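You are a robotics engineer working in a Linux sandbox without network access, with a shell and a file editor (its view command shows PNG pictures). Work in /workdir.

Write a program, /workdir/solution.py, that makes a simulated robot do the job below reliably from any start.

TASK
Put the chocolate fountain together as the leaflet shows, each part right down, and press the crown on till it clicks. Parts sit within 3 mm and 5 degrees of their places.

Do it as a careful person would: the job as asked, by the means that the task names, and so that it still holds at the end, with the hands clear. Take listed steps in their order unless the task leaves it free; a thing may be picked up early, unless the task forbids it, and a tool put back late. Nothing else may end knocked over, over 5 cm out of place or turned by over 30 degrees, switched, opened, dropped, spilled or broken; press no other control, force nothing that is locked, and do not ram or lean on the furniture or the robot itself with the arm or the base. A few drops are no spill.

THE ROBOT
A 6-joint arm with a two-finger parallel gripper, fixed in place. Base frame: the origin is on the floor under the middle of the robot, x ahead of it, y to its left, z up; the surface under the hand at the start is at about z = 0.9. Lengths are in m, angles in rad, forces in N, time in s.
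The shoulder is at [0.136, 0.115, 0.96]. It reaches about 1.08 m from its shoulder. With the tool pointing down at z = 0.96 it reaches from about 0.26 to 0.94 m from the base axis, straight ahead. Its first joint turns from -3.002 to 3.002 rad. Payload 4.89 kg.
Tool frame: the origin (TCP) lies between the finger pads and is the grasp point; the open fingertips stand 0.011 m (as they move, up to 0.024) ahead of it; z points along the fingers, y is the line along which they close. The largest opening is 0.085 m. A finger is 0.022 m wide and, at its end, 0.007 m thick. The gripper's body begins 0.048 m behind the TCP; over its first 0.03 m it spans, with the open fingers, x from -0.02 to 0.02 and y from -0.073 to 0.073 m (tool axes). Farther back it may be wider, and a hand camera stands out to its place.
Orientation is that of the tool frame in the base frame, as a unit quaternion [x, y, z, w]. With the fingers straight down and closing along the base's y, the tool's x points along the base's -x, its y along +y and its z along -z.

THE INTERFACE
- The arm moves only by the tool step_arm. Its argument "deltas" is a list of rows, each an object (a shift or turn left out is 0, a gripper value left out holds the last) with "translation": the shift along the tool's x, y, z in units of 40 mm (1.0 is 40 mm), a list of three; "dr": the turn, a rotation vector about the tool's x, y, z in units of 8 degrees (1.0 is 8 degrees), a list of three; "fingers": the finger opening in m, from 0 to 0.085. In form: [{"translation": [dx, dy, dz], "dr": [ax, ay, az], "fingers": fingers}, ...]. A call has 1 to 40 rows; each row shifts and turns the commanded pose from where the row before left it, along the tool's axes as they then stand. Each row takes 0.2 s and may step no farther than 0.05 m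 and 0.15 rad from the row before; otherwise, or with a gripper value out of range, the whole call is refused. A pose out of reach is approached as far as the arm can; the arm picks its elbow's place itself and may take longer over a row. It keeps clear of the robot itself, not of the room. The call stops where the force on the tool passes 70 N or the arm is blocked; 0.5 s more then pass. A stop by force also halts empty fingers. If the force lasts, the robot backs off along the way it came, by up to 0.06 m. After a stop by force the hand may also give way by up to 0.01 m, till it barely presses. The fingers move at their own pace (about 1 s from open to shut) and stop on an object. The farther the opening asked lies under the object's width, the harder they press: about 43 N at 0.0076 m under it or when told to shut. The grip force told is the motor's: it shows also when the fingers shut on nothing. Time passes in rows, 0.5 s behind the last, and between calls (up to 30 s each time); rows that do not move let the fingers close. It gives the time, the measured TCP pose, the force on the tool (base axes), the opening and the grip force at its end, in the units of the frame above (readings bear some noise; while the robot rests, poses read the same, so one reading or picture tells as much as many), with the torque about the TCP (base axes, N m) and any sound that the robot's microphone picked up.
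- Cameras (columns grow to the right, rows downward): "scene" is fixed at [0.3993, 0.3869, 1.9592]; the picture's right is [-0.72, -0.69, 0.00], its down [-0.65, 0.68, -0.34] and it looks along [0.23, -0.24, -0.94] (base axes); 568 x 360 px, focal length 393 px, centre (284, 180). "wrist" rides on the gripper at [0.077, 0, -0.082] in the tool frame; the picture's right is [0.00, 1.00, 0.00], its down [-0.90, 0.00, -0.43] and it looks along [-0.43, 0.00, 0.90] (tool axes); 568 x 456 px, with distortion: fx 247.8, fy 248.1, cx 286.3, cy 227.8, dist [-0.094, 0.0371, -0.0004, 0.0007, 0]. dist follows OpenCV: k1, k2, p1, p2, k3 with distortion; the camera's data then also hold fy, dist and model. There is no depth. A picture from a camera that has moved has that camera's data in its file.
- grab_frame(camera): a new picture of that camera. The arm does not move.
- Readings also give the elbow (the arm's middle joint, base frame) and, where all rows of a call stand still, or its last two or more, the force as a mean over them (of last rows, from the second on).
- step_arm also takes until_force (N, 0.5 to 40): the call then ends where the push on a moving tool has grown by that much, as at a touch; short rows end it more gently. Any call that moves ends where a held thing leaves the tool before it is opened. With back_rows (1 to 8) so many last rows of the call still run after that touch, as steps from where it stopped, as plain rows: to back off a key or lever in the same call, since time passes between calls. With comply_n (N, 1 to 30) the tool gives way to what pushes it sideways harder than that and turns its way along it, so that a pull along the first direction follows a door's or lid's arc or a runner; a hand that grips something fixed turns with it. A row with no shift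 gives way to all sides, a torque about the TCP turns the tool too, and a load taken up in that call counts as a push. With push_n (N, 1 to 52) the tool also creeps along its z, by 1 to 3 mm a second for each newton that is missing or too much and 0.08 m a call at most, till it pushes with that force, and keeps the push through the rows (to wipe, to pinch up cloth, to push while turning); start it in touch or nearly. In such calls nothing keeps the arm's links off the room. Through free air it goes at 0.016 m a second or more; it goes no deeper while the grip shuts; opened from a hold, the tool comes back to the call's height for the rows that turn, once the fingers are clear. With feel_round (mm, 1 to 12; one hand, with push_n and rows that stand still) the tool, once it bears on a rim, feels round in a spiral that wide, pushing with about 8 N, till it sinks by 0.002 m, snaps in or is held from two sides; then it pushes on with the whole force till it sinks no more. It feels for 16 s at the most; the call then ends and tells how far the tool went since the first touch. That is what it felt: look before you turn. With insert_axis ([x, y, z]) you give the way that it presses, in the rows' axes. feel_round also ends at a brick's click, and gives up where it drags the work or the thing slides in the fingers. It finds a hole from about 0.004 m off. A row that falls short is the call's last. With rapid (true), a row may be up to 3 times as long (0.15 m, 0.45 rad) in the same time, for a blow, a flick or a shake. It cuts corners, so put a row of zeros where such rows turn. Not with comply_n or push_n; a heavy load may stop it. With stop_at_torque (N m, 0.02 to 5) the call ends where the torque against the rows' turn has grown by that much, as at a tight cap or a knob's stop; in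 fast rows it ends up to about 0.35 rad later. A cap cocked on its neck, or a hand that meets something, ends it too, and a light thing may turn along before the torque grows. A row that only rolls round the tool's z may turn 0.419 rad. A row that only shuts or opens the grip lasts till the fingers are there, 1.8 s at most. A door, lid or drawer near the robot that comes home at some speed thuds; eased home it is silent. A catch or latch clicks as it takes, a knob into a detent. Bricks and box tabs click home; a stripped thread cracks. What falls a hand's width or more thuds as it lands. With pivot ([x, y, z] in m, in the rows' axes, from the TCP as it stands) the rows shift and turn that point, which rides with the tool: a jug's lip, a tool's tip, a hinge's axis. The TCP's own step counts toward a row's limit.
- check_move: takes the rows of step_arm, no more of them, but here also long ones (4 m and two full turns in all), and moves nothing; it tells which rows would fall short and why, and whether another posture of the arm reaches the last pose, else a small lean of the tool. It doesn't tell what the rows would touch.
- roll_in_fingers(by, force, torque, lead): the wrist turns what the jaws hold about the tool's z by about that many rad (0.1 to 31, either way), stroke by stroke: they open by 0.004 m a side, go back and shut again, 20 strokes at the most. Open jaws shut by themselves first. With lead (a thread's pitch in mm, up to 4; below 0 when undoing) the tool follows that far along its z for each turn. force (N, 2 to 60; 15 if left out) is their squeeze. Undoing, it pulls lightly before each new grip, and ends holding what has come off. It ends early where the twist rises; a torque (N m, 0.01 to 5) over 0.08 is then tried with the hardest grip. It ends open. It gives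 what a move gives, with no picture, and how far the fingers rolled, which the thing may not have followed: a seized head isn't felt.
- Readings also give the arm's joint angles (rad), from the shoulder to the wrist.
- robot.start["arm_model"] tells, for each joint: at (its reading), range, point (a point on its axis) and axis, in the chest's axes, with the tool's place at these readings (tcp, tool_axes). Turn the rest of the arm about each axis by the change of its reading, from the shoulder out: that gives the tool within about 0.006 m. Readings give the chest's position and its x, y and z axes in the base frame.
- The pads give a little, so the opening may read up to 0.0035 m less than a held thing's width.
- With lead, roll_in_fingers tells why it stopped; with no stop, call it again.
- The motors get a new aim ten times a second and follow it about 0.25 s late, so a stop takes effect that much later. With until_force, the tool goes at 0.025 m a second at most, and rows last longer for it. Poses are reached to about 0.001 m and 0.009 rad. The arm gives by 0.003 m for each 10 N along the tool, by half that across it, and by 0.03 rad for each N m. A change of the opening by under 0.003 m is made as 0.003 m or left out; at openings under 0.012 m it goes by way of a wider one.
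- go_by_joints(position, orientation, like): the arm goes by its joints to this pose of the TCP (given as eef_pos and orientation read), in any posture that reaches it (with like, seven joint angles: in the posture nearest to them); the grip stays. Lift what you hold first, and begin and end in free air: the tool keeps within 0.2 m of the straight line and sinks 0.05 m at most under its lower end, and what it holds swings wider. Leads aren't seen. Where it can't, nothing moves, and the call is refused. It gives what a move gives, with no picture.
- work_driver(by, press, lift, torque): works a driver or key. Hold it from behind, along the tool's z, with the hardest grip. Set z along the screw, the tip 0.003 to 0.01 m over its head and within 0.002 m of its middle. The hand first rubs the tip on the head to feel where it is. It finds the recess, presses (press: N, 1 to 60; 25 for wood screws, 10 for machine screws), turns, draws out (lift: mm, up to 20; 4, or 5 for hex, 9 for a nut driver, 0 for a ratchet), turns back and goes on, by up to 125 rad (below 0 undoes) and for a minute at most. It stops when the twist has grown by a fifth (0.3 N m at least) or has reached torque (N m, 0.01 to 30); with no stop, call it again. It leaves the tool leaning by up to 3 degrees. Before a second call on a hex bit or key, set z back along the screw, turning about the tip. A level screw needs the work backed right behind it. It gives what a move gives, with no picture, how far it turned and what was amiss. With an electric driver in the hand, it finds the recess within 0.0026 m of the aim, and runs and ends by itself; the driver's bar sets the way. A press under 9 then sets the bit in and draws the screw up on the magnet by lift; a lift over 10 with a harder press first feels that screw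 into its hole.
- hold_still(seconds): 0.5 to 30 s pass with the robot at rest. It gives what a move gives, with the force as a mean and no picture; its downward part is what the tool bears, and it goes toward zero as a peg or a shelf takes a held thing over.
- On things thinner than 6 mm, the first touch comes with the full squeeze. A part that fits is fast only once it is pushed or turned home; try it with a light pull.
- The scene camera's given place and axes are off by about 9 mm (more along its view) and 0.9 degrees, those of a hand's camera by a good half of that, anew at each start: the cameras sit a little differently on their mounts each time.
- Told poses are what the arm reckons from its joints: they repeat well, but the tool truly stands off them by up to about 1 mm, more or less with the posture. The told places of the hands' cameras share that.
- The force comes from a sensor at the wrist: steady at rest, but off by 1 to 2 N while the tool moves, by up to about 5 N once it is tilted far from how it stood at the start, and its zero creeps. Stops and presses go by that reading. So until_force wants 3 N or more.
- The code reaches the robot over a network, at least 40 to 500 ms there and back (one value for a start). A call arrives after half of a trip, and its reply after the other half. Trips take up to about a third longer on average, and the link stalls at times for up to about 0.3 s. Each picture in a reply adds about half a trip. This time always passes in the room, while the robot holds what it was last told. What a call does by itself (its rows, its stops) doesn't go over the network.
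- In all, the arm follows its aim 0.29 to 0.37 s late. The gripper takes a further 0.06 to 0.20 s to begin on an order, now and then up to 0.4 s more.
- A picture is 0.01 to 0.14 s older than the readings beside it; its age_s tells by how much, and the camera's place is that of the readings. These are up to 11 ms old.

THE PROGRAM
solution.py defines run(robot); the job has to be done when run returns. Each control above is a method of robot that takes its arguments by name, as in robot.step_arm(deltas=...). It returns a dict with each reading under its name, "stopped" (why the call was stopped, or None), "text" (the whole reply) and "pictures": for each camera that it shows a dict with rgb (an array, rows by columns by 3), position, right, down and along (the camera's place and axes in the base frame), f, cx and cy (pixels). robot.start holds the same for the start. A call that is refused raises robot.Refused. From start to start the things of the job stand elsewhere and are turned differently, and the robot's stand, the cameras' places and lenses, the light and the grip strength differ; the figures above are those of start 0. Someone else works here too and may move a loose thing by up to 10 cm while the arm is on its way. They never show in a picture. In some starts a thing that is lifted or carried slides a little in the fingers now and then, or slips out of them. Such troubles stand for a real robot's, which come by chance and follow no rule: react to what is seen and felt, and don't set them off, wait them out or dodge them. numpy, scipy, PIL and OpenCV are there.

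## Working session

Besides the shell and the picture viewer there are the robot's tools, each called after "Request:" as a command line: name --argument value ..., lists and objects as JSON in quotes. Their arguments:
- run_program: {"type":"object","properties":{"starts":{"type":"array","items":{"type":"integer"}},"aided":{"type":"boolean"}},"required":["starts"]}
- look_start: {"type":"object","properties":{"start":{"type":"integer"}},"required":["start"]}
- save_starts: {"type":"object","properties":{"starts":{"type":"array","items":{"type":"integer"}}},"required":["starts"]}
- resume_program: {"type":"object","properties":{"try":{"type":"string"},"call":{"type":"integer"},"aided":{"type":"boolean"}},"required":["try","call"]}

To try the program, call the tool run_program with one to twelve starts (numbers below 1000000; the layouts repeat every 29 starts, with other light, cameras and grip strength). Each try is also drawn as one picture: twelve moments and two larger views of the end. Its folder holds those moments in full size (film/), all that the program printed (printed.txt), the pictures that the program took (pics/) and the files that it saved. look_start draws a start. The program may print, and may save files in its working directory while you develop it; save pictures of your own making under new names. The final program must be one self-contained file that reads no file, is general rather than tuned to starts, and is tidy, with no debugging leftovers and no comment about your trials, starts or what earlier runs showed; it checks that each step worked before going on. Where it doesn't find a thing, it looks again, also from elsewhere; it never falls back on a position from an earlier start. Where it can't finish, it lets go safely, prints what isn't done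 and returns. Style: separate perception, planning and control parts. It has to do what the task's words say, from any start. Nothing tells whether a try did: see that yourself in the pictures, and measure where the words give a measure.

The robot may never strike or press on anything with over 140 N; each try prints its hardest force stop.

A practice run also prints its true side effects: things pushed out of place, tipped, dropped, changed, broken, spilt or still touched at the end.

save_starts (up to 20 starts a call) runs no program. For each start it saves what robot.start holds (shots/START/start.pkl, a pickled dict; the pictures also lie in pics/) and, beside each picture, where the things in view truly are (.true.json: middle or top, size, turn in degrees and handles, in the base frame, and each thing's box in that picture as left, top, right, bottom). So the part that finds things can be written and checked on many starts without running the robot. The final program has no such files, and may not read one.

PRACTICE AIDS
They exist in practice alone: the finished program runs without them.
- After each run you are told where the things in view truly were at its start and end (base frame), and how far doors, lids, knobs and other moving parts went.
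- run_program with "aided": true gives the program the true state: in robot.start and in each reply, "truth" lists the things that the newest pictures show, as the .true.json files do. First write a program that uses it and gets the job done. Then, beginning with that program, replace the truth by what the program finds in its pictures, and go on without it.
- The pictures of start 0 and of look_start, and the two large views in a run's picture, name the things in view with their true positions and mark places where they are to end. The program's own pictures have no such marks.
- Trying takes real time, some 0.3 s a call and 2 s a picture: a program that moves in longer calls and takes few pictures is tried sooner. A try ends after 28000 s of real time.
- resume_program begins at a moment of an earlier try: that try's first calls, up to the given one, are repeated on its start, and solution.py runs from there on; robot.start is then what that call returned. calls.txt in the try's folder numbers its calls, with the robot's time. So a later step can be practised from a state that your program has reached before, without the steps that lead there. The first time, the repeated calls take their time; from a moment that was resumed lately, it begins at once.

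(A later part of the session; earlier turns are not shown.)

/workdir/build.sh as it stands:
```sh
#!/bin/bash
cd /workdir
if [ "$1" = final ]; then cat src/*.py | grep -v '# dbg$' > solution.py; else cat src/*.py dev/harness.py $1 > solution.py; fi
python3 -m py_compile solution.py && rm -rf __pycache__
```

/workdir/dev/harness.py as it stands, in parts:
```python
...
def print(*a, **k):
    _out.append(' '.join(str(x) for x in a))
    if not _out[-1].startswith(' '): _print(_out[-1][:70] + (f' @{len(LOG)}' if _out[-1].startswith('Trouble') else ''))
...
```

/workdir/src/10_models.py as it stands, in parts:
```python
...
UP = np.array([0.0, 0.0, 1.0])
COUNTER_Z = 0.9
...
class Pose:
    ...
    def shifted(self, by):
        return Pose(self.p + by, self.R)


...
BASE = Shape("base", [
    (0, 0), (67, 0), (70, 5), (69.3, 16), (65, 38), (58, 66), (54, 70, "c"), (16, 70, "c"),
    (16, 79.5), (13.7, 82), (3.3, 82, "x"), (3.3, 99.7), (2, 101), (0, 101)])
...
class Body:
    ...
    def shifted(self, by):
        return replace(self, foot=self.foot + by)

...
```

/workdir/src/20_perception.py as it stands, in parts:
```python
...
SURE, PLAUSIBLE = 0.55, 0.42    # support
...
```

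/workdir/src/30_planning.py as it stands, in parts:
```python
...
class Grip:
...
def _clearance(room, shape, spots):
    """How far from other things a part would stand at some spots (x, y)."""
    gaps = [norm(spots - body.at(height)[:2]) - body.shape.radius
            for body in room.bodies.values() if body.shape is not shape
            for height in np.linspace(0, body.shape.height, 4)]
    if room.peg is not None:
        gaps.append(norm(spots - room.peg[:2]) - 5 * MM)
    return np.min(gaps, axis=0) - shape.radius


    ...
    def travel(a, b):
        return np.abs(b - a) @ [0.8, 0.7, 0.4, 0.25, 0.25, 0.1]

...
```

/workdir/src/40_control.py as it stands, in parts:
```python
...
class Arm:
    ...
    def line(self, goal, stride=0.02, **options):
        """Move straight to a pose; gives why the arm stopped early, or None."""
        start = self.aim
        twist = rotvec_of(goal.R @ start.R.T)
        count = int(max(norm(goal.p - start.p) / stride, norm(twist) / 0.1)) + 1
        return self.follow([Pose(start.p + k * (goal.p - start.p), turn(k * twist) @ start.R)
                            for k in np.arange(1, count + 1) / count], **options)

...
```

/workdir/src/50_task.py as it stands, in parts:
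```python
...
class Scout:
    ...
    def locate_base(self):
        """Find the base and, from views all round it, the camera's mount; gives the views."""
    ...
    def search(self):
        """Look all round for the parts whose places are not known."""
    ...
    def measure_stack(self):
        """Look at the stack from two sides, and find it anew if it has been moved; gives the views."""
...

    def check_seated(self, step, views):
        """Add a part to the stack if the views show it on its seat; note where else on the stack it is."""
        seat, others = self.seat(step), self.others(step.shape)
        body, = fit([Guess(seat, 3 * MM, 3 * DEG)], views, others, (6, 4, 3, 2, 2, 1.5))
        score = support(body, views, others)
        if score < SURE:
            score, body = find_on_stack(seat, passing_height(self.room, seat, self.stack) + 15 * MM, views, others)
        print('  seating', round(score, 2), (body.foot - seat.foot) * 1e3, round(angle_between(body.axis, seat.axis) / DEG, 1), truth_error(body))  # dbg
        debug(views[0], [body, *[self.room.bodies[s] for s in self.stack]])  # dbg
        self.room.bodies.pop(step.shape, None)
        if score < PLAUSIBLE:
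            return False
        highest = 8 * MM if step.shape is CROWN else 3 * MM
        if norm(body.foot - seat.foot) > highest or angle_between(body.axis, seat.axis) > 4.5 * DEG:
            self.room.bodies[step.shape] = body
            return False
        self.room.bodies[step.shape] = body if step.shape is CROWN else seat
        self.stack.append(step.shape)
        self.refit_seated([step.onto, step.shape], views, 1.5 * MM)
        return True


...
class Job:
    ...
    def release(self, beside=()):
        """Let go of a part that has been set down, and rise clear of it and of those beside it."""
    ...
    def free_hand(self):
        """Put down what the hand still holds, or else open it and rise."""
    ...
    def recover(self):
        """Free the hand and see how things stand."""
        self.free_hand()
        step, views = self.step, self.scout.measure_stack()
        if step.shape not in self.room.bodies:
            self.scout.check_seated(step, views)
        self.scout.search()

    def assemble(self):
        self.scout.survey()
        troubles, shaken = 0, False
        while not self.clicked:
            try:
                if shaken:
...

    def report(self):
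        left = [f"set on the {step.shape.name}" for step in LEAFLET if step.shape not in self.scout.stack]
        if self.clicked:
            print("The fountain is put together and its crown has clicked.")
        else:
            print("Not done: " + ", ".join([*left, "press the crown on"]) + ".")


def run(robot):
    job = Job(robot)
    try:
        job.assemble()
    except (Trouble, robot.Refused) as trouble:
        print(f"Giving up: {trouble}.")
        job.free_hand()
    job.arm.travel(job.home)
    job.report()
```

```bash
cd /workdir && cat src/20_perception.py
```

```text
# ======================================================================== perception

class Mount:
    """How the wrist camera truly sits: a shift and a turn in its own axes."""

    def __init__(self):
        self.error = np.zeros(6)
        self.spread = np.array([6 * MM] * 3 + [0.7 * DEG] * 3)


class View:
    """A picture with its camera, and the hand as it stood."""

    def __init__(self, picture, mount, tool=None, opening=None):
        self.mount, self.tool = mount, tool
        self.told = Pose(np.array(picture["position"], float), Rotation.from_matrix(
            np.array([picture[k] for k in ("right", "down", "along")]).T).as_matrix())
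        self.focal = np.array([picture["f"], picture.get("fy", picture["f"])])
        self.centre = np.array([picture["cx"], picture["cy"]])
        self.lens = picture.get("dist", np.zeros(5))
        self.image = cv2.GaussianBlur(np.float32(picture["rgb"]), (0, 0), 0.6)
        self.opening = opening
        self.update()
        gx, gy = (cv2.Sobel(self.image, cv2.CV_32F, *d, scale=1 / 8) for d in ((1, 0), (0, 1)))
        xx, yy, xy = ((a * b).mean(2) for a, b in ((gx, gx), (gy, gy), (gx, gy)))
        self.grain = np.sqrt(np.percentile(xx + yy, 25))
        self.sharp = np.dstack([xx - yy, 2 * xy]) / (xx + yy + 4 + 9 * self.grain ** 2)[..., None]
        self.broad = cv2.GaussianBlur(self.sharp, (0, 0), 1.2)
        self.busy = ndimage.maximum_filter(np.sqrt(xx + yy), 15) > 8 + 2 * self.grain
        self.grey = ndimage.maximum_filter(self.image.min(2) > 0.75 * self.image.max(2), 7)
        self.white = cv2.GaussianBlur(self.image.min(2), (0, 0), 1.0)

    def update(self):
        """Apply the mount's error, and blank out the gripper."""
        error = self.mount.error
        self.eye = self.told.p + self.told.R @ error[:3]
        self.axes = self.told.R @ turn(error[3:])
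        blocked = np.zeros(self.image.shape[:2], np.uint8)
        if self.tool is not None:
            for prism in hand_prisms(self.opening):
                corners = np.clip(self.project(self.tool.p + prism @ self.tool.R.T), -4000, 4000)
                cv2.fillConvexPoly(blocked, cv2.convexHull(np.int32(np.rint(corners))), 1)
        blocked[[0, -1]] = blocked[:, [0, -1]] = 1
        self.free = cv2.dilate(blocked, np.ones((7, 7), np.uint8)) == 0

    def project(self, points):
        local = (points - self.eye) @ self.axes
        depth = np.maximum(local[..., 2], 5 * MM)
        x, y = local[..., 0] / depth, local[..., 1] / depth
        k1, k2, p1, p2 = self.lens[:4]
        r2 = np.minimum(x * x + y * y, 3)
        gain = 1 + k1 * r2 + k2 * r2 * r2
        return np.stack([x * gain + 2 * p1 * x * y + p2 * (r2 + 2 * x * x),
                         y * gain + p1 * (r2 + 2 * y * y) + 2 * p2 * x * y], -1) * self.focal + self.centre

    def pixels(self, uv):
        """Row and column indices, kept inside the picture."""
        rows, cols = self.free.shape
        return (np.clip(np.rint(uv[..., 1]), 0, rows - 1).astype(int),
                np.clip(np.rint(uv[..., 0]), 0, cols - 1).astype(int))

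    @staticmethod
    def sample(image, uv):
        uv = np.float32(uv)
        return cv2.remap(image, uv[..., 0], uv[..., 1], cv2.INTER_CUBIC, borderMode=cv2.BORDER_REPLICATE)


@dataclass
class Outline:
    """A body's edge points in a view."""
    points: np.ndarray      # base frame
    uv: np.ndarray          # in the picture
    normal: np.ndarray      # across the edge, in the picture
    gain: np.ndarray        # pixels along the normal for a shift of the point


def outline(view, body, others=(), spacing=3.0, cropped=True):
    """The edge points of a body that a view shows, about `spacing` pixels apart."""
    body = body.in_room(view.tool)
    axes = shortest_turn(UP, body.axis)
    step = spacing * norm(view.eye - body.middle) / view.focal[0]
    points, tangents = body.shape.edges((view.eye - body.foot) @ axes, step)
    points, tangents = body.foot + points @ axes.T, tangents @ axes.T
    uv = view.project(points)
    slope = np.stack([view.project(points + 1e-5 * e) - uv for e in np.eye(3)], -1) / 1e-5
    along = np.einsum("nij,nj->ni", slope, tangents)
    normal = unit(along)[:, ::-1] * [1, -1]
    keep = norm(along) * step > 0.25 * spacing
    if cropped:
        keep &= view.free[view.pixels(uv)]
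    for other in others:
        other = other.in_room(view.tool)
        if other.shape is not body.shape and keep.any() and _may_hide(other, body, view.eye):
            axes = shortest_turn(UP, other.axis)
            keep &= ~other.shape.hides((points - other.foot) @ axes, (view.eye - other.foot) @ axes)
    return Outline(points[keep], uv[keep], normal[keep], np.einsum("ni,nij->nj", normal, slope)[keep])


def _may_hide(other, body, eye):
    sizes = [np.arcsin(min(1.0, np.hypot(b.shape.radius, b.shape.height / 2) / norm(b.middle - eye)))
             for b in (other, body)]
    return angle_between(other.middle - eye, body.middle - eye) < sum(sizes)


def find_edges(view, edge, reach):
    """How far along its normal each point's edge lies, and how much that counts."""
    steps = np.arange(-reach - 4, reach + 4.01, 0.5)
    line = edge.uv[:, None] + steps[:, None] * edge.normal[:, None]
    tangent = edge.normal[:, None, ::-1] * [1, -1]
    profile = sum(view.sample(view.image, line + k * tangent) for k in (-1, 0, 1)) / 3
    slope = profile[:, 2:] - profile[:, :-2]
    strength = norm(slope) / np.sqrt(3)
    crisp = strength - norm(ndimage.uniform_filter1d(slope, 13, axis=1)) / np.sqrt(3)
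    strength, crisp = strength[:, 6:-6], crisp[:, 7:-7]
    steps = steps[6:-6]
    left, here, right = strength[:, :-2], strength[:, 1:-1], strength[:, 2:]
    merit = np.where((here >= right) & (here > left),
                     np.sqrt(np.maximum(crisp, 0)) * np.exp(-(steps[2:-2] / reach) ** 2), 0)
    index = np.arange(len(merit)), merit.argmax(1)
    left, here, right = left[index], here[index], right[index]
    offset = steps[2:-2][index[1]] + 0.25 * (left - right) / np.minimum(left - 2 * here + right, -1e-6)
    weight = np.clip((crisp[index] - 1 - 2 * view.grain) / 12, 0, 1) * (merit[index] > 0)
    return np.where(weight > 0, offset, 0), weight


def _robust(weight, offset, reach):
    """Weights for a least-squares fit that count far edges less."""
    return weight / (1 + (4 * offset / reach) ** 2) / (0.5 * reach) ** 2


def _doubled(normal):
    """A direction with its angle doubled, so that its sign does not count."""
    return np.stack([normal[:, 0] ** 2 - normal[:, 1] ** 2, 2 * normal[:, 0] * normal[:, 1]], 1)


def _streak(view, feet, axis):
    """How much whiter than both its sides the middle line of augers is: (sums, counts)."""
    line = feet[:, None] + np.linspace(0.05, 0.95, 20)[:, None] * AUGER.height * axis
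    aside = unit(np.cross(line - view.eye, axis)) * 1.5 * AUGER.radius
    middle, left, right = (view.pixels(view.project(line + k * aside)) for k in (0, -1, 1))
    step = view.white[middle] - np.maximum(view.white[left], view.white[right])
    return (np.clip(step / 25, -1, 1) * view.free[middle]).sum(1), view.free[middle].sum(1)


def joint_support(bodies, views, others=()):
    """How well the pictures bear out some bodies: about 0 for not at all, up to 1."""
    total, count = 0.0, 0
    for view, body in product(views, bodies):
        edge = outline(view, body, [*bodies, *others])
        if len(edge.uv):
            total += (view.sample(view.sharp, edge.uv[None])[0] * _doubled(edge.normal)).sum()
            count += len(edge.uv)
        if body.shape is AUGER and len(bodies) == 1:
            placed = body.in_room(view.tool)
            sums, counts = _streak(view, placed.foot[None], placed.axis)
            total, count = total + sums[0], count + counts[0]
    return total / (count + 12)


def support(body, views, others=()):
    return joint_support([body], views, others)


@dataclass
class Guess:
    """A body with how far its point at height `pivot`, and its axis, may be off."""
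    body: Body
    shift: object = 5 * MM
    tilt: object = 5 * DEG
    pivot: float = 0.0


def fit(guesses, views, others=(), reaches=(4, 3, 2, 2, 1.5), calibrate=False):
    """Move the bodies, and the camera's mount if asked, till their edges lie on the pictures'."""
    bodies = [guess.body for guess in guesses]
    mount, size = views[0].mount, 5 * len(bodies) + 6
    for reach in reaches:
        normal_matrix, pull = np.zeros((size, size)), np.zeros(size)

        def add(columns, jacobian, wanted, weight):
            normal_matrix[np.ix_(columns, columns)] += jacobian.T @ (jacobian * weight[:, None])
            pull[columns] += jacobian.T @ (weight * wanted)

        mount_columns = np.arange(size - 6, size)
        add(mount_columns, np.eye(6), -mount.error * calibrate,
            1 / (mount.spread * (1 if calibrate else 1e-5)) ** 2)
        sideways = [shortest_turn(UP, body.axis)[:, :2] for body in bodies]
        for i, (guess, body) in enumerate(zip(guesses, bodies)):
            own = 5 * i + np.arange(5)
            add(own[:3], np.eye(3), guess.body.at(guess.pivot) - body.at(guess.pivot),
                np.ones(3) / np.square(guess.shift))
            add(own[3:], sideways[i], guess.body.axis - body.axis, np.ones(3) / np.square(guess.tilt))
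            for view in views:
                edge = outline(view, body, [*bodies, *others])
                if not len(edge.uv):
                    continue
                offset, weight = find_edges(view, edge, reach)
                frame = view.tool.R if body.held else np.eye(3)
                moment = np.cross(edge.points - body.in_room(view.tool).at(guess.pivot), edge.gain)
                jacobian = np.hstack([
                    edge.gain @ frame, moment @ frame @ np.cross(body.axis, sideways[i].T).T,
                    -edge.gain @ view.told.R, -np.cross(edge.points - view.eye, edge.gain) @ view.axes])
                add(np.r_[own, mount_columns], jacobian, offset, _robust(weight, offset, reach))
        step = np.linalg.solve(normal_matrix, pull)
        for i, (guess, body) in enumerate(zip(guesses, bodies)):
            axis = unit(body.axis + sideways[i] @ step[5 * i + 3:5 * i + 5])
            foot = body.at(guess.pivot) + step[5 * i:5 * i + 3] - guess.pivot * axis
            bodies[i] = replace(body, foot=foot, axis=axis)
        if calibrate:
            mount.error = mount.error + step[-6:]
            for view in views:
                view.update()
    return bodies


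def calibrate(base, views):
    """Find the camera's mount from views of the base from many sides; gives the base."""
    mount, best = views[0].mount, (-1.0, None, None)
    for offset in sorted(product((0, -7 * MM, 7 * MM), repeat=3), key=np.count_nonzero):
        mount.error = np.r_[offset, 0, 0, 0]
        for view in views:
            view.update()
        start = Guess(base.shifted(views[0].told.R @ offset), 10 * MM, pivot=BASE.height / 2)
        found, = fit([start], views, reaches=(10, 8, 6, 6, 4, 4, 3, 2, 2, 1.5), calibrate=True)
        best = max(best, (support(found, views), found, mount.error), key=lambda item: item[0])
        if best[0] > 0.8:
            break
    mount.error = best[2]
    for view in views:
        view.update()
    return best[1]


# ------------------------------------------------------------------------ finding things

SURE, PLAUSIBLE = 0.55, 0.42    # support


@dataclass(frozen=True)
class Mat:
    """The draining mat; its x points away from the robot, across its short side."""
    centre: np.ndarray
    azimuth: float
    half = np.array([0.16, 0.39])

    @property
    def axes(self):
        return turn(self.azimuth * UP)[:2, :2]

    def local(self, points):
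        return (points[..., :2] - self.centre) @ self.axes

    def point(self, x, y, z=MAT_Z):
        return np.append(self.centre + self.axes @ [x, y], z)

    def inset(self, points):
        """How far inside the edge points lie."""
        return (self.half - np.abs(self.local(points))).min(-1)


def resting(body, mat, shift=4 * MM):
    """The guess for a loose body: it stands flat if it is on end and well on the mat."""
    half, axis = body.shape.height / 2, UP * np.sign(body.axis[2])
    if (angle_between(body.axis, axis) < 12 * DEG and mat.inset(body.middle) > 25 * MM
            and abs(body.middle[2] - half - MAT_Z) < 5 * MM):
        flat = Body(body.shape, np.append(body.middle[:2], MAT_Z + half) - half * axis, axis)
        return Guess(flat, np.array([shift, shift, 0.2 * MM]), (1 if body.shape is AUGER else 0.1) * DEG)
    return Guess(body, shift, 5 * DEG, body.shape.height / 2)


def _plan_grid(z, pitch):
    """Points all over the counter within the arm's reach."""
    x, y = np.meshgrid(np.arange(0.25, 1.15, pitch), np.arange(-0.9, 1.0, pitch), indexing="ij")
    return np.dstack([x, y, np.full_like(x, z)])


def _mean_over(views, points, value):
    """For each point, the mean of value(view, pixels) over the views that show it."""
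    total, seen = np.zeros(points.shape[:-1]), np.zeros(points.shape[:-1])
    for view in views:
        index = view.pixels(view.project(points))
        free = view.free[index] & ((points - view.eye) @ view.axes[:, 2] > 0)
        total += free * value(view, index)
        seen += free
    return total / np.maximum(seen, 1)


def _blueness(view, index):
    red, green, blue = np.moveaxis(view.image[index] + 1, -1, 0)
    return np.clip(np.log(blue / red), 0, 0.3) / 0.3 * (green > 1.04 * red) * (blue > 0.95 * green) * (blue > 45)


def _redness(view, index):
    red, green, blue = np.moveaxis(view.image[index] + 1, -1, 0)
    return (red > 1.9 * green) & (blue > 0.62 * green) & (red > 60)


def find_mat(views, pitch=4 * MM):
    """Where a rectangle of the mat's size covers the most blue, or None."""
    grid = _plan_grid(MAT_Z, pitch)
    blue = np.float32(_mean_over(views, grid, _blueness))
    offsets = np.moveaxis(np.mgrid[-110:111, -110:111], 0, -1) * pitch
    best = (0.25, None)
    for azimuth in np.arange(-15, 15.1, 0.5) * DEG:
        inside = np.float32(np.clip(Mat(np.zeros(2), azimuth).inset(offsets) / pitch + 0.5, 0, 1))
        cover = cv2.filter2D(blue, -1, inside / inside.sum(), borderType=cv2.BORDER_CONSTANT)
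        if cover.max() > best[0]:
            best = (cover.max(), Mat(grid[cover > cover.max() - 5e-4][:, :2].mean(0), azimuth))
    return best[1]


def red_spots(views, mat):
    """Places round the largest red patch near the mat, where the base may stand."""
    grid = _plan_grid(MAT_Z + 0.06, 4 * MM)
    near = (mat.inset(grid) > -0.2) & (mat.local(grid)[..., 0] < mat.half[0])
    red = ndimage.gaussian_filter(_mean_over(views, grid, _redness) * near, 9)
    peak = grid[np.unravel_index(np.argmax(red), red.shape)]
    return grid[(norm(grid - peak) < 0.07) & (red.max() > 0.25)][:, :2]


def busy_spots(views, mat, known, margin):
    """Places on and round the mat with edges near them that no known body explains."""
    spots = _plan_grid(MAT_Z + 0.015, 4 * MM).reshape(-1, 3)
    (x, y), (deep, wide) = mat.local(spots).T, mat.half
    spots = spots[(x > -deep - margin - 0.1) & (x < deep + 0.02) & (np.abs(y) < wide + margin)]
    for body in known:
        if body.tilt < 45 * DEG:
            spots = spots[norm(spots[:, :2] - body.middle[:2]) > min(body.shape.radius, BASE.radius)]
        else:
            spots = spots[body.distance(spots) > 8 * MM]
    return spots[_mean_over(views, spots, lambda view, index: view.busy[index]) > 0.45][:, :2]


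def _shifted_evidence(view, edge, shifts):
    """How well an outline lies on the picture's edges at each of many shifts: (sums, counts)."""
    index = view.pixels(view.project(edge.points + shifts[:, None]))
    free = view.free[index]
    return ((view.broad[index] * _doubled(edge.normal)).sum(-1) * free).sum(1), free.sum(1)


def _evidence(view, shape, axis, feet):
    """A quick, coarse support for a shape at many places close together: (sums, counts)."""
    if shape is AUGER:
        return _streak(view, feet, axis)
    sample = Body(shape, feet.mean(0), axis)
    edge = outline(view, sample, spacing=4 + shape.radius / 0.015, cropped=False)
    return _shifted_evidence(view, edge, feet - sample.foot)


def _scan(shape, axis, spots, views, mat, keep):
    """The best few places for a shape that rests with its axis one way: (score, body)."""
    floor = np.interp(mat.inset(spots), [-0.01, 0.01], [COUNTER_Z, MAT_Z])
    feet = np.c_[spots, floor + shape.depth_under_middle(angle_between(axis, UP))] - axis * shape.height / 2
    _, tiles = np.unique(np.floor(spots / 0.07) @ [1, 1000], return_inverse=True)
    total, count = np.zeros(len(spots)), np.zeros(len(spots))
    for tile, view in product(range(tiles.max() + 1), views):
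        members = np.flatnonzero(tiles == tile)
        if view.free[view.pixels(view.project(feet[members] + axis * shape.height / 2))].any():
            sums, counts = _evidence(view, shape, axis, feet[members])
            total[members] += sums
            count[members] += counts
    score, best = total / (count + 15), []
    for _ in range(keep):
        i = np.argmax(score)
        best.append((score[i], Body(shape, feet[i], axis)))
        score[norm(spots - spots[i]) < 0.015] = -1
    return best


def detect(shape, tilts, spots, views, mat, known):
    """Search the spots for a shape that rests at one of the tilts; gives (support, body)."""
    best = (0.0, None)
    for tilt in tilts:
        ways = max(1, int(np.sin(tilt) * np.pi * max(shape.height, 2 * shape.radius) / (6 * MM)))
        places = spots
        if ways > 1:
            middles = np.c_[spots, np.full(len(spots), MAT_Z + 0.015)]
            places = spots[_mean_over(views, middles, lambda view, index: view.grey[index]) > 0.45]
        if not len(places):
            continue
        axes = [np.sin(tilt) * heading(2 * np.pi * k / ways) + np.cos(tilt) * UP for k in range(ways)]
        hits = [hit for axis in axes for hit in _scan(shape, axis, places, views, mat, 4 if ways == 1 else 3)]
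        for _, body in sorted(hits, key=lambda hit: -hit[0])[:10]:
            body, = fit([Guess(body, 6 * MM, 8 * DEG, shape.height / 2)], views, known, (4, 3, 3, 2, 2, 1.5))
            if abs(body.middle[2] - shape.depth_under_middle(body.tilt) - MAT_Z + 4 * MM) < 12 * MM:
                best = max(best, (support(body, views, known), body), key=lambda hit: hit[0])
        if best[0] > SURE:
            break
    return best


def find_parts(shapes, views, mat, known, margin):
    """The bodies found for some of the shapes: first those that stand, then the rest."""
    found = {}
    for standing, shape in product((True, False), shapes):
        if shape not in found:
            others = [*known, *found.values()]
            score, body = detect(shape, shape.rests[:1] if standing else shape.rests,
                                 busy_spots(views, mat, others, margin), views, mat, others)
            print('     detect', shape.name, standing, round(score, 2))  # dbg
            if score > (SURE if standing else PLAUSIBLE):
                found[shape] = body
    return found


def _likeliest(shape, axes, points, pivot, views, frame):
    """The ten best bodies with one of the axes and their pivot at one of the points of a frame."""
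    hits = []
    for axis in axes:
        feet = points - pivot * axis
        sums, counts = np.sum([_evidence(view, shape, frame.R @ axis, frame.p + feet @ frame.R.T)
                               for view in views], axis=0)
        score = sums / (counts + 15)
        hits += [(score[i], Body(shape, feet[i], axis)) for i in np.argsort(-score)[:2]]
    return [body for _, body in sorted(hits, key=lambda hit: -hit[0])[:10]]


def find_in_hand(held, pivot, view, others):
    """Where a part is between the pads, in which it may have slid and turned: (support, body)."""
    side = np.cross([0, 1, 0], held.axis)
    slides = np.array([a * held.axis + b * side for a, b in product(np.arange(-32, 9, 2), np.arange(-9, 10))]) * MM
    points = held.at(pivot) + slides[slides @ held.axis > pivot - held.shape.height - 8 * MM]
    axes = [turn([0, tilt, 0]) @ held.axis for tilt in np.arange(-20 * DEG, 20 * DEG, 1.2 * MM / max(pivot, 30 * MM))]
    hits = []
    for body in [held, *_likeliest(held.shape, axes, points, pivot, [view], view.tool)]:
        leeway = np.array([1.5, 0.5, 1.5])
        found, = fit([Guess(replace(body, held=True), leeway * MM, leeway * DEG, pivot)],
                     [view], others, (3, 2, 2, 1.5, 1.5))
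        hits.append((support(found, [view], others), found))
    best = max(hits, key=lambda hit: hit[0])
    return hits[0] if hits[0][0] > 0.88 * best[0] else best


def find_on_stack(seat, rise, views, others):
    """Where a part is that may hang askew, up to `rise` over its seat: (support, body)."""
    pivot = seat.shape.height / 2
    points = seat.middle + np.array(list(product((-3, 0, 3), (-3, 0, 3), np.arange(0, rise / MM, 2.5)))) * MM
    axes = [turn(tilt * heading(azimuth)) @ seat.axis for tilt in np.arange(0, 31, 6) * DEG
            for azimuth in np.linspace(0, 2 * np.pi, 1 + int(tilt / DEG), False)]
    starts = _likeliest(seat.shape, axes, points, pivot, views, Pose(np.zeros(3), np.eye(3)))
    bodies = [fit([Guess(body, 4 * MM, 5 * DEG, pivot)], views, others)[0] for body in [seat, *starts]]
    return max(((support(body, views, others), body) for body in bodies), key=lambda hit: hit[0])


def find_stack(stack, views, others, span, pitch):
    """The stack, which may have been shifted sideways by up to `span`: (support, bodies)."""
    def settled(shift):
        for reach in (3, 2, 1.5, 1.5):
            bodies = [body.shifted(shift) for body in stack]
            normal_matrix, pull = np.eye(2) / (3 * MM) ** 2, np.zeros(2)
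            for view, body in product(views, bodies):
                edge = outline(view, body, [*bodies, *others])
                if len(edge.uv):
                    offset, weight = find_edges(view, edge, reach)
                    weight = _robust(weight, offset, reach)
                    normal_matrix += edge.gain[:, :2].T @ (edge.gain[:, :2] * weight[:, None])
                    pull += edge.gain[:, :2].T @ (weight * offset)
            shift = shift + np.append(np.linalg.solve(normal_matrix, pull), 0)
        bodies = [body.shifted(shift) for body in stack]
        return joint_support(bodies, views, others) - 0.1 * norm(shift) / span, bodies

    shifts = np.array([(x, y, 0) for x, y in product(np.arange(-span, span + pitch / 2, pitch), repeat=2)])
    score = np.zeros(len(shifts))
    for view, body in product(views, stack):
        edge = outline(view, body, [*stack, *others])
        score += np.concatenate([_shifted_evidence(view, edge, some)[0] for some in np.array_split(shifts, 16)])
    peaks = [np.zeros(3)]
    for _ in range(3):
        peaks.append(shifts[np.argmax(score)])
        score[norm(shifts - peaks[-1]) < 2.5 * pitch] = -np.inf
    return max(map(settled, peaks), key=lambda hit: hit[0])


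def is_gone(body, views, others):
    """Whether views that should show most of a body show nothing of it."""
    views = [view for view in views if len(outline(view, body, others).uv)
             > max(30, 0.7 * len(outline(view, body, cropped=False).uv))]
    if not views:
        return False
    body, = fit([Guess(body, 2 * MM, 2 * DEG, body.shape.height / 2)], views, others)
    print('     seen', body.shape.name, round(support(body, views, others), 2))  # dbg
    return support(body, views, others) < 0.3
```

```bash
cd /workdir && ls runs | tail -22; for s in 9 0 1 7 12 13 14 15; do d=$(ls -d runs/013_start$s); echo "== $d"; tail -1 $d/dbg.txt; grep -v '^ ' $d/dbg.txt | head -12; done; cat tmp/sec.sh
```

```text
010_start3
010_start4
011_start2
011_start3
011_start4
011_start6
012_start11
012_start16
012_start21
012_start23
012_start27
012_start5
012_start8
012_start9
013_start0
013_start1
013_start12
013_start13
013_start14
013_start15
013_start7
013_start9
== runs/013_start9
cpu 68 rss 205
The fountain is put together and its crown has clicked.
cpu 68 rss 205
== runs/013_start0
cpu 41 rss 212
Trouble: the medium tier has been moved.
The fountain is put together and its crown has clicked.
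cpu 41 rss 212
== runs/013_start1
cpu 37 rss 212
The fountain is put together and its crown has clicked.
cpu 37 rss 212
== runs/013_start7
cpu 37 rss 205
The fountain is put together and its crown has clicked.
cpu 37 rss 205
== runs/013_start12
cpu 38 rss 205
again: auger
The fountain is put together and its crown has clicked.
cpu 38 rss 205
== runs/013_start13
cpu 42 rss 205
[call 108 heard: thud]
Trouble: stopped in row 5: the held thing left the tool; the commanded pose is now the measured one.
The fountain is put together and its crown has clicked.
cpu 42 rss 205
== runs/013_start14
cpu 46 rss 205
[call 157 heard: thud]
Trouble: stopped in row 7: the held thing left the tool; the commanded pose is now the measured one.
[call 213 heard: thud]
Trouble: stopped in row 15: the held thing left the tool; the commanded pose is now the measured one.
The fountain is put together and its crown has clicked.
cpu 46 rss 205
== runs/013_start15
cpu 36 rss 211
The fountain is put together and its crown has clicked.
cpu 36 rss 211
#!/bin/bash
# sec.sh RUN FROM TO
awk -v a="^ $2\$" -v b="^ $3\$" '$0~a{p=1} $0~b{p=0} p' /workdir/runs/$1/dbg.txt | grep -v '^     ' | cut -c1-150
```

```bash
cd /workdir && grep -n -B8 -A32 'heard: thud' runs/013_start13/dbg.txt | cut -c1-170; echo ======; grep -n -B5 -A26 'heard: thud' runs/013_start14/dbg.txt | cut -c1-170; cat runs/013_start14/printed.txt | tail -30
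```

```text
82-  refit large tier 0.76 [-0.1   0.6  -0.06] 0.0 TRUTH [0.31 0.27 0.49] 0.0/0
83-  grip lean -50 z [ 0.38  0.66 -0.64] True
84-  refit large tier 0.8 [-0.44 -0.49  0.08] 0.0 TRUTH [-0.13 -0.23  0.57] 0.0/0
85-  at grip [1.21 0.71 0.7 ] [-0.6 -0.4  0. ]
86-  closed 52.0 [-0.5  -0.55  0.12]
87-  held [ 0.37 -0.07 -0.17] 0.1 0.79 0.82  open 52.0 TRUTH [-0.38 -0.7   0.27] 0.0/0 #12 @107
88-  place cost 0.13 z [ 0.2   0.74 -0.64]
89- [call 108 stopped: stopped in row 5: the held thing left the tool; the commanded pose is ]
90:[call 108 heard: thud]
91-Trouble: stopped in row 5: the held thing left the tool; the commanded pose is now the measured one.
92-  stack 0.78 [ 0.07 -0.04] TRUTH [-0.53 -0.11  0.63] 0.1/0
93-  seating 0.27 [-3.87 -1.82 25.  ] 6.3 TRUTH [-154.49  201.05  130.71] 6.2/0 #13 @115
94-     seen medium tier 0.81
95-     seen small tier 0.72
96-     seen upper tower 0.74
97-     seen crown 0.69
98- search ['large tier']
99-     detect large tier True 0.81
100- large tier
101-     seen large tier 0.75
102-  refit large tier 0.75 [-0.33  0.6   0.96] 0.0 TRUTH [-0.09  0.12  0.48] 0.0/0
103-  grip lean -50 z [ 0.2   0.74 -0.64] True
104-  refit large tier 0.8 [-0.15 -0.48  0.  ] 0.0 TRUTH [-0.24 -0.36  0.48] 0.0/0
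105-  at grip [-0.12 -0.59  1.  ] [0.1 0.  0.4]
106-  closed 52.8 [-0.34 -0.15  2.2 ]
107-  held [ 0.15 -0.21 -0.02] 0.2 0.78 0.78  open 52.8 TRUTH [ 0.25 -0.98 -0.02] 0.1/0 #14 @138
108-  place cost 0.12 z [ 0.    0.77 -0.64]
109-  held [-1.7  -0.27  0.86] 0.7 0.58 0.75  open 52.4 TRUTH [-0.39  0.96 -2.27] 0.7/0 #15 @140
110-  stack 0.62 [-0.17 -1.29] TRUTH [-0.7  -1.39  0.63] 0.1/0
111-  lower 155 lag [ 0.17 -1.03] err [ 0.59  0.22 -0.16] [-1.   0.3 -0.5]
112-  lower 41 lag [-0.41 -1.26] err [0.18 0.07 0.35] [-0.4  0.1 -0.9]
113-  held [ 1.15 -0.1  -1.72] 0.4 0.73 0.77  open 52.4 TRUTH [ 0.36  0.24 -1.83] 0.2/0 #16 @143
114-  stack 0.73 [0.11 0.69] TRUTH [-0.58 -0.7   0.63] 0.1/0
115-  lower 39 lag [-0.6  -1.33] err [ 0.05 -0.93 -0.18] [ 0.1 -0.2 -1. ]
116-  lower 37 lag [-0.65 -0.4 ] err [-0.75  0.18 -0.18] [-0.4  0.1 -0.6]
117-  lower -8 lag [ 0.1  -0.57] err [0.11 0.51 6.24] [-0.5  0.4  0.6]
118-  height -1.8 tilt 0.3
119-  stack 0.87 [0.17 0.46] TRUTH [-0.42 -0.24  0.63] 0.1/0
120-  seating 0.74 [-0.03 -0.09  1.2 ] 0.6 TRUTH [-0.56  0.47  1.05] 0.6/0 #17 @154
121- upper tower
122-     seen small tier 0.68
======
126-  at grip [ 0.06 -0.12  0.44] [1.  0.  1.4]
127-  closed 44.4 [ 2.19 -0.73  4.81]
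128-  held [ 2.36  0.37 -0.91] 0.2 0.57 0.8  open 44.4 TRUTH [ 0.77 -0.16 -1.94] 1.0/1 #20 @156
129-  place cost 0.1 z [ 0.2   0.74 -0.64]
130- [call 157 stopped: stopped in row 7: the held thing left the tool; the commanded pose is ]
131:[call 157 heard: thud]
132-Trouble: stopped in row 7: the held thing left the tool; the commanded pose is now the measured one.
133-  stack 0.76 [-0.11  0.25] TRUTH [1.11 1.07 0.54] 0.1/0
134-  seating 0.42 [-10.37  -1.84   1.34] 26.6 TRUTH [ 52.2  199.52 150.91] 26.5/0 #21 @164
135-     seen small tier 0.76
136-     seen crown 0.77
137- search ['medium tier']
138-     detect medium tier True 0.8
139- medium tier
140-     seen medium tier 0.72
141-  refit medium tier 0.72 [ 1.87  0.75 -3.75] 3.4 TRUTH [ 3.13  1.95 -5.13] 3.4/0
142-  grip lean -45 z [ 0.11  0.74 -0.66] True
143-  refit medium tier 0.78 [-0.79 -0.26  1.94] 2.0 TRUTH [ 2.35  1.68 -3.18] 2.0/0
144-  at grip [-0.36 -0.21  0.47] [0.9 1.  1.9]
145-  closed 44.8 [ 0.66 -0.59  7.85]
146-  held [ 1.78  0.2  -1.51] 0.3 0.73 0.76  open 44.8 TRUTH [ 0.65  1.24 -3.17] 2.0/2 #22 @184
147-  place cost 0.18 z [ 0.    0.71 -0.71]
148-  held [ 2.23  0.32 -2.2 ] 0.1 0.72 0.78  open 44.8 TRUTH [ 0.6   1.44 -0.68] 0.2/1 #23 @186
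149-  stack 0.68 [ 0.1  -1.92] TRUTH [ 1.22 -0.85  0.54] 0.1/0
150-  lower 126 lag [-0.07  0.22] err [ 0.28 -0.23 -1.1 ] [0.4 0.7 0.1]
151-  lower 46 lag [-0.35  0.45] err [-0.74  0.57 -0.66] [0.9 0.5 0.6]
152-  held [ 0.09  0.22 -0.34] 0.5 0.77 0.77  open 44.8 TRUTH [ 0.7   1.34 -0.38] 0.2/1 #24 @189
153-  stack 0.65 [-0.03  1.34] TRUTH [1.18 0.49 0.54] 0.1/0
154-  lower 44 lag [ 0.39 -0.11] err [ 0.4   0.12 -0.94] [0.5 0.4 0.2]
155-  lower 42 lag [-0.01 -0.23] err [ 0.19 -0.18 -1.04] [0.5 0.6 0.2]
156-  lower -8 lag [-0.2  -0.06] err [-0.22 -0.42  8.67] [0.8 0.5 2.2]
157-  height 0.7 tilt 0.1
--
166-  at grip [ 0.02 -0.03  0.14] [ 2.3 -1.5 -0.1]
167-  closed 38.9 [ 2.21 -1.41  0.37]
168-  held [-0.2  0.2  0.7] 0.3 0.8 0.83  open 38.9 TRUTH [ 0.34  0.92 -0.57] 2.0/0 #26 @212
169-  place cost 0.12 z [ 0.5 -0.5 -0.7]
170- [call 213 stopped: stopped in row 15: the held thing left the tool; the commanded pose is]
171:[call 213 heard: thud]
172-Trouble: stopped in row 15: the held thing left the tool; the commanded pose is now the measured one.
173-  stack 0.82 [ 0.08 -0.05] TRUTH [0.99 0.92 0.54] 0.1/0
174-  seating 0.21 [ 8.18  9.31 20.41] 31.6 TRUTH [  17.8  -172.27  212.85] 31.7/0 #27 @220
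175-     seen crown 0.78
176- search ['small tier']
177-     detect small tier True 0.79
178- small tier
179-     seen crown 0.76
180-     seen small tier 0.75
181-  refit small tier 0.75 [-0.26  0.39 -0.1 ] 0.0 TRUTH [0.08 1.65 0.42] 0.0/0
182-  grip lean -45 z [ 0.61 -0.35 -0.71] True
183-  refit small tier 0.78 [-0.2  -0.33  0.01] 0.0 TRUTH [-0.13  1.31  0.42] 0.0/0
184-  at grip [-0.02 -0.66  0.12] [ 2.2 -1.3 -0.2]
185-  closed 38.5 [ 2.21 -1.27 -0.22]
186-  held [-0.25 -0.09  0.73] 0.5 0.86 0.86  open 38.5 TRUTH [-0.49  0.3  -0.58] 0.0/0 #28 @242
187-  place cost 0.1 z [ 0.5  -0.5  -0.71]
188-  held [-0.57  0.04  1.23] 0.4 0.83 0.84  open 38.5 TRUTH [-0.2   0.98 -1.06] 0.3/0 #29 @244
189-  stack 0.65 [-0.51 -0.28] TRUTH [0.49 0.64 0.54] 0.1/0
190-  lower 79 lag [-0.25 -0.  ] err [-0.2  -0.16 -0.4 ] [ 2.6 -0.7 -0.2]
191-  lower 42 lag [-0.04  0.15] err [-0.16 -0.36 -0.32] [ 3.  -1.9 -0.5]
192-  held [-0.41 -0.21  0.58] 0.1 0.88 0.88  open 38.5 TRUTH [ 0.5   0.68 -0.76] 0.3/0 #30 @247
193-  stack 0.77 [ 0.01 -0.01] TRUTH [0.5  0.64 0.54] 0.1/0
194-  lower 40 lag [0.12 0.51] err [ 0.5   0.36 -0.88] [ 2.  -1.7 -0.6]
195-  lower 38 lag [-0.38  0.15] err [ 0.3   0.16 -0.48] [ 2.  -1.2 -0.5]
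196-  lower -8 lag [-0.68 -0.01] err [-0.09 -0.27  7.64] [ 2.7 -1.8  1.3]
197-  height -0.4 tilt 0.3
[call 157 heard: thud]
Trouble: stopped in row 7: the held thing left the tool; the commanded @157
[call 213 heard: thud]
Trouble: stopped in row 15: the held thing left the tool; the commande @213
The fountain is put together and its crown has clicked.
```

```bash
cd /workdir && cp -r src tmp/src_013 && python3 - <<'EOF'
import re
p='src/50_task.py'
s=open(p).read()
s=s.replace('''    def check_seated(self, step, views):
''','''    def check_seated(self, step, views, needed=PLAUSIBLE):
''')
s=s.replace('''        self.room.bodies.pop(step.shape, None)
        if score < PLAUSIBLE:
            return False''','''        self.room.bodies.pop(step.shape, None)
        if score < needed:
            return False''')
s=s.replace('''        """Free the hand and see how things stand."""
        self.free_hand()
        step, views = self.step, self.scout.measure_stack()
        if step.shape not in self.room.bodies:
            self.scout.check_seated(step, views)
        self.scout.search()
''','''        """Free the hand and see how things stand."""
        scout, bodies = self.scout, self.room.bodies
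        self.free_hand()
        if BASE not in bodies:
            scout.locate_base()
        step, views = self.step, scout.measure_stack()
        if step.shape not in bodies:
            scout.check_seated(step, views, SURE)
        scout.search()
        if step.shape not in bodies:
            scout.check_seated(step, scout.measure_stack())
''')
s=s.replace('''    def report(self):
''','''    def let_go(self):
        """Free the hand; what cannot be put aside is set down right where it is."""
        try:
            self.free_hand()
        finally:
            if self.arm.held is not None:
                self.arm.line(self.arm.aim.shifted((COUNTER_Z - self.arm.aim.p[2]) * UP), until_force=4)
                self.release()

    def withdraw(self):
        self.arm.travel(self.home)

    def report(self):
''')
s=s[:s.index('def run(robot):')]+'''def run(robot):
    job = Job(robot)

    def attempt(stage):
        try:
            stage()
        except (Trouble, robot.Refused) as trouble:
            print(f"Giving up: {trouble}.")

    attempt(job.assemble)
    if not job.clicked:
        attempt(job.let_go)
    attempt(job.withdraw)
    job.report()
'''
open(p,'w').write(s)
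p='src/30_planning.py'
s=open(p).read()
s=s.replace("return np.min(gaps, axis=0) - shape.radius","return np.min(gaps, axis=0, initial=1.0) - shape.radius")
open(p,'w').write(s)
EOF
./build.sh && echo ok
```

```text
ok
```

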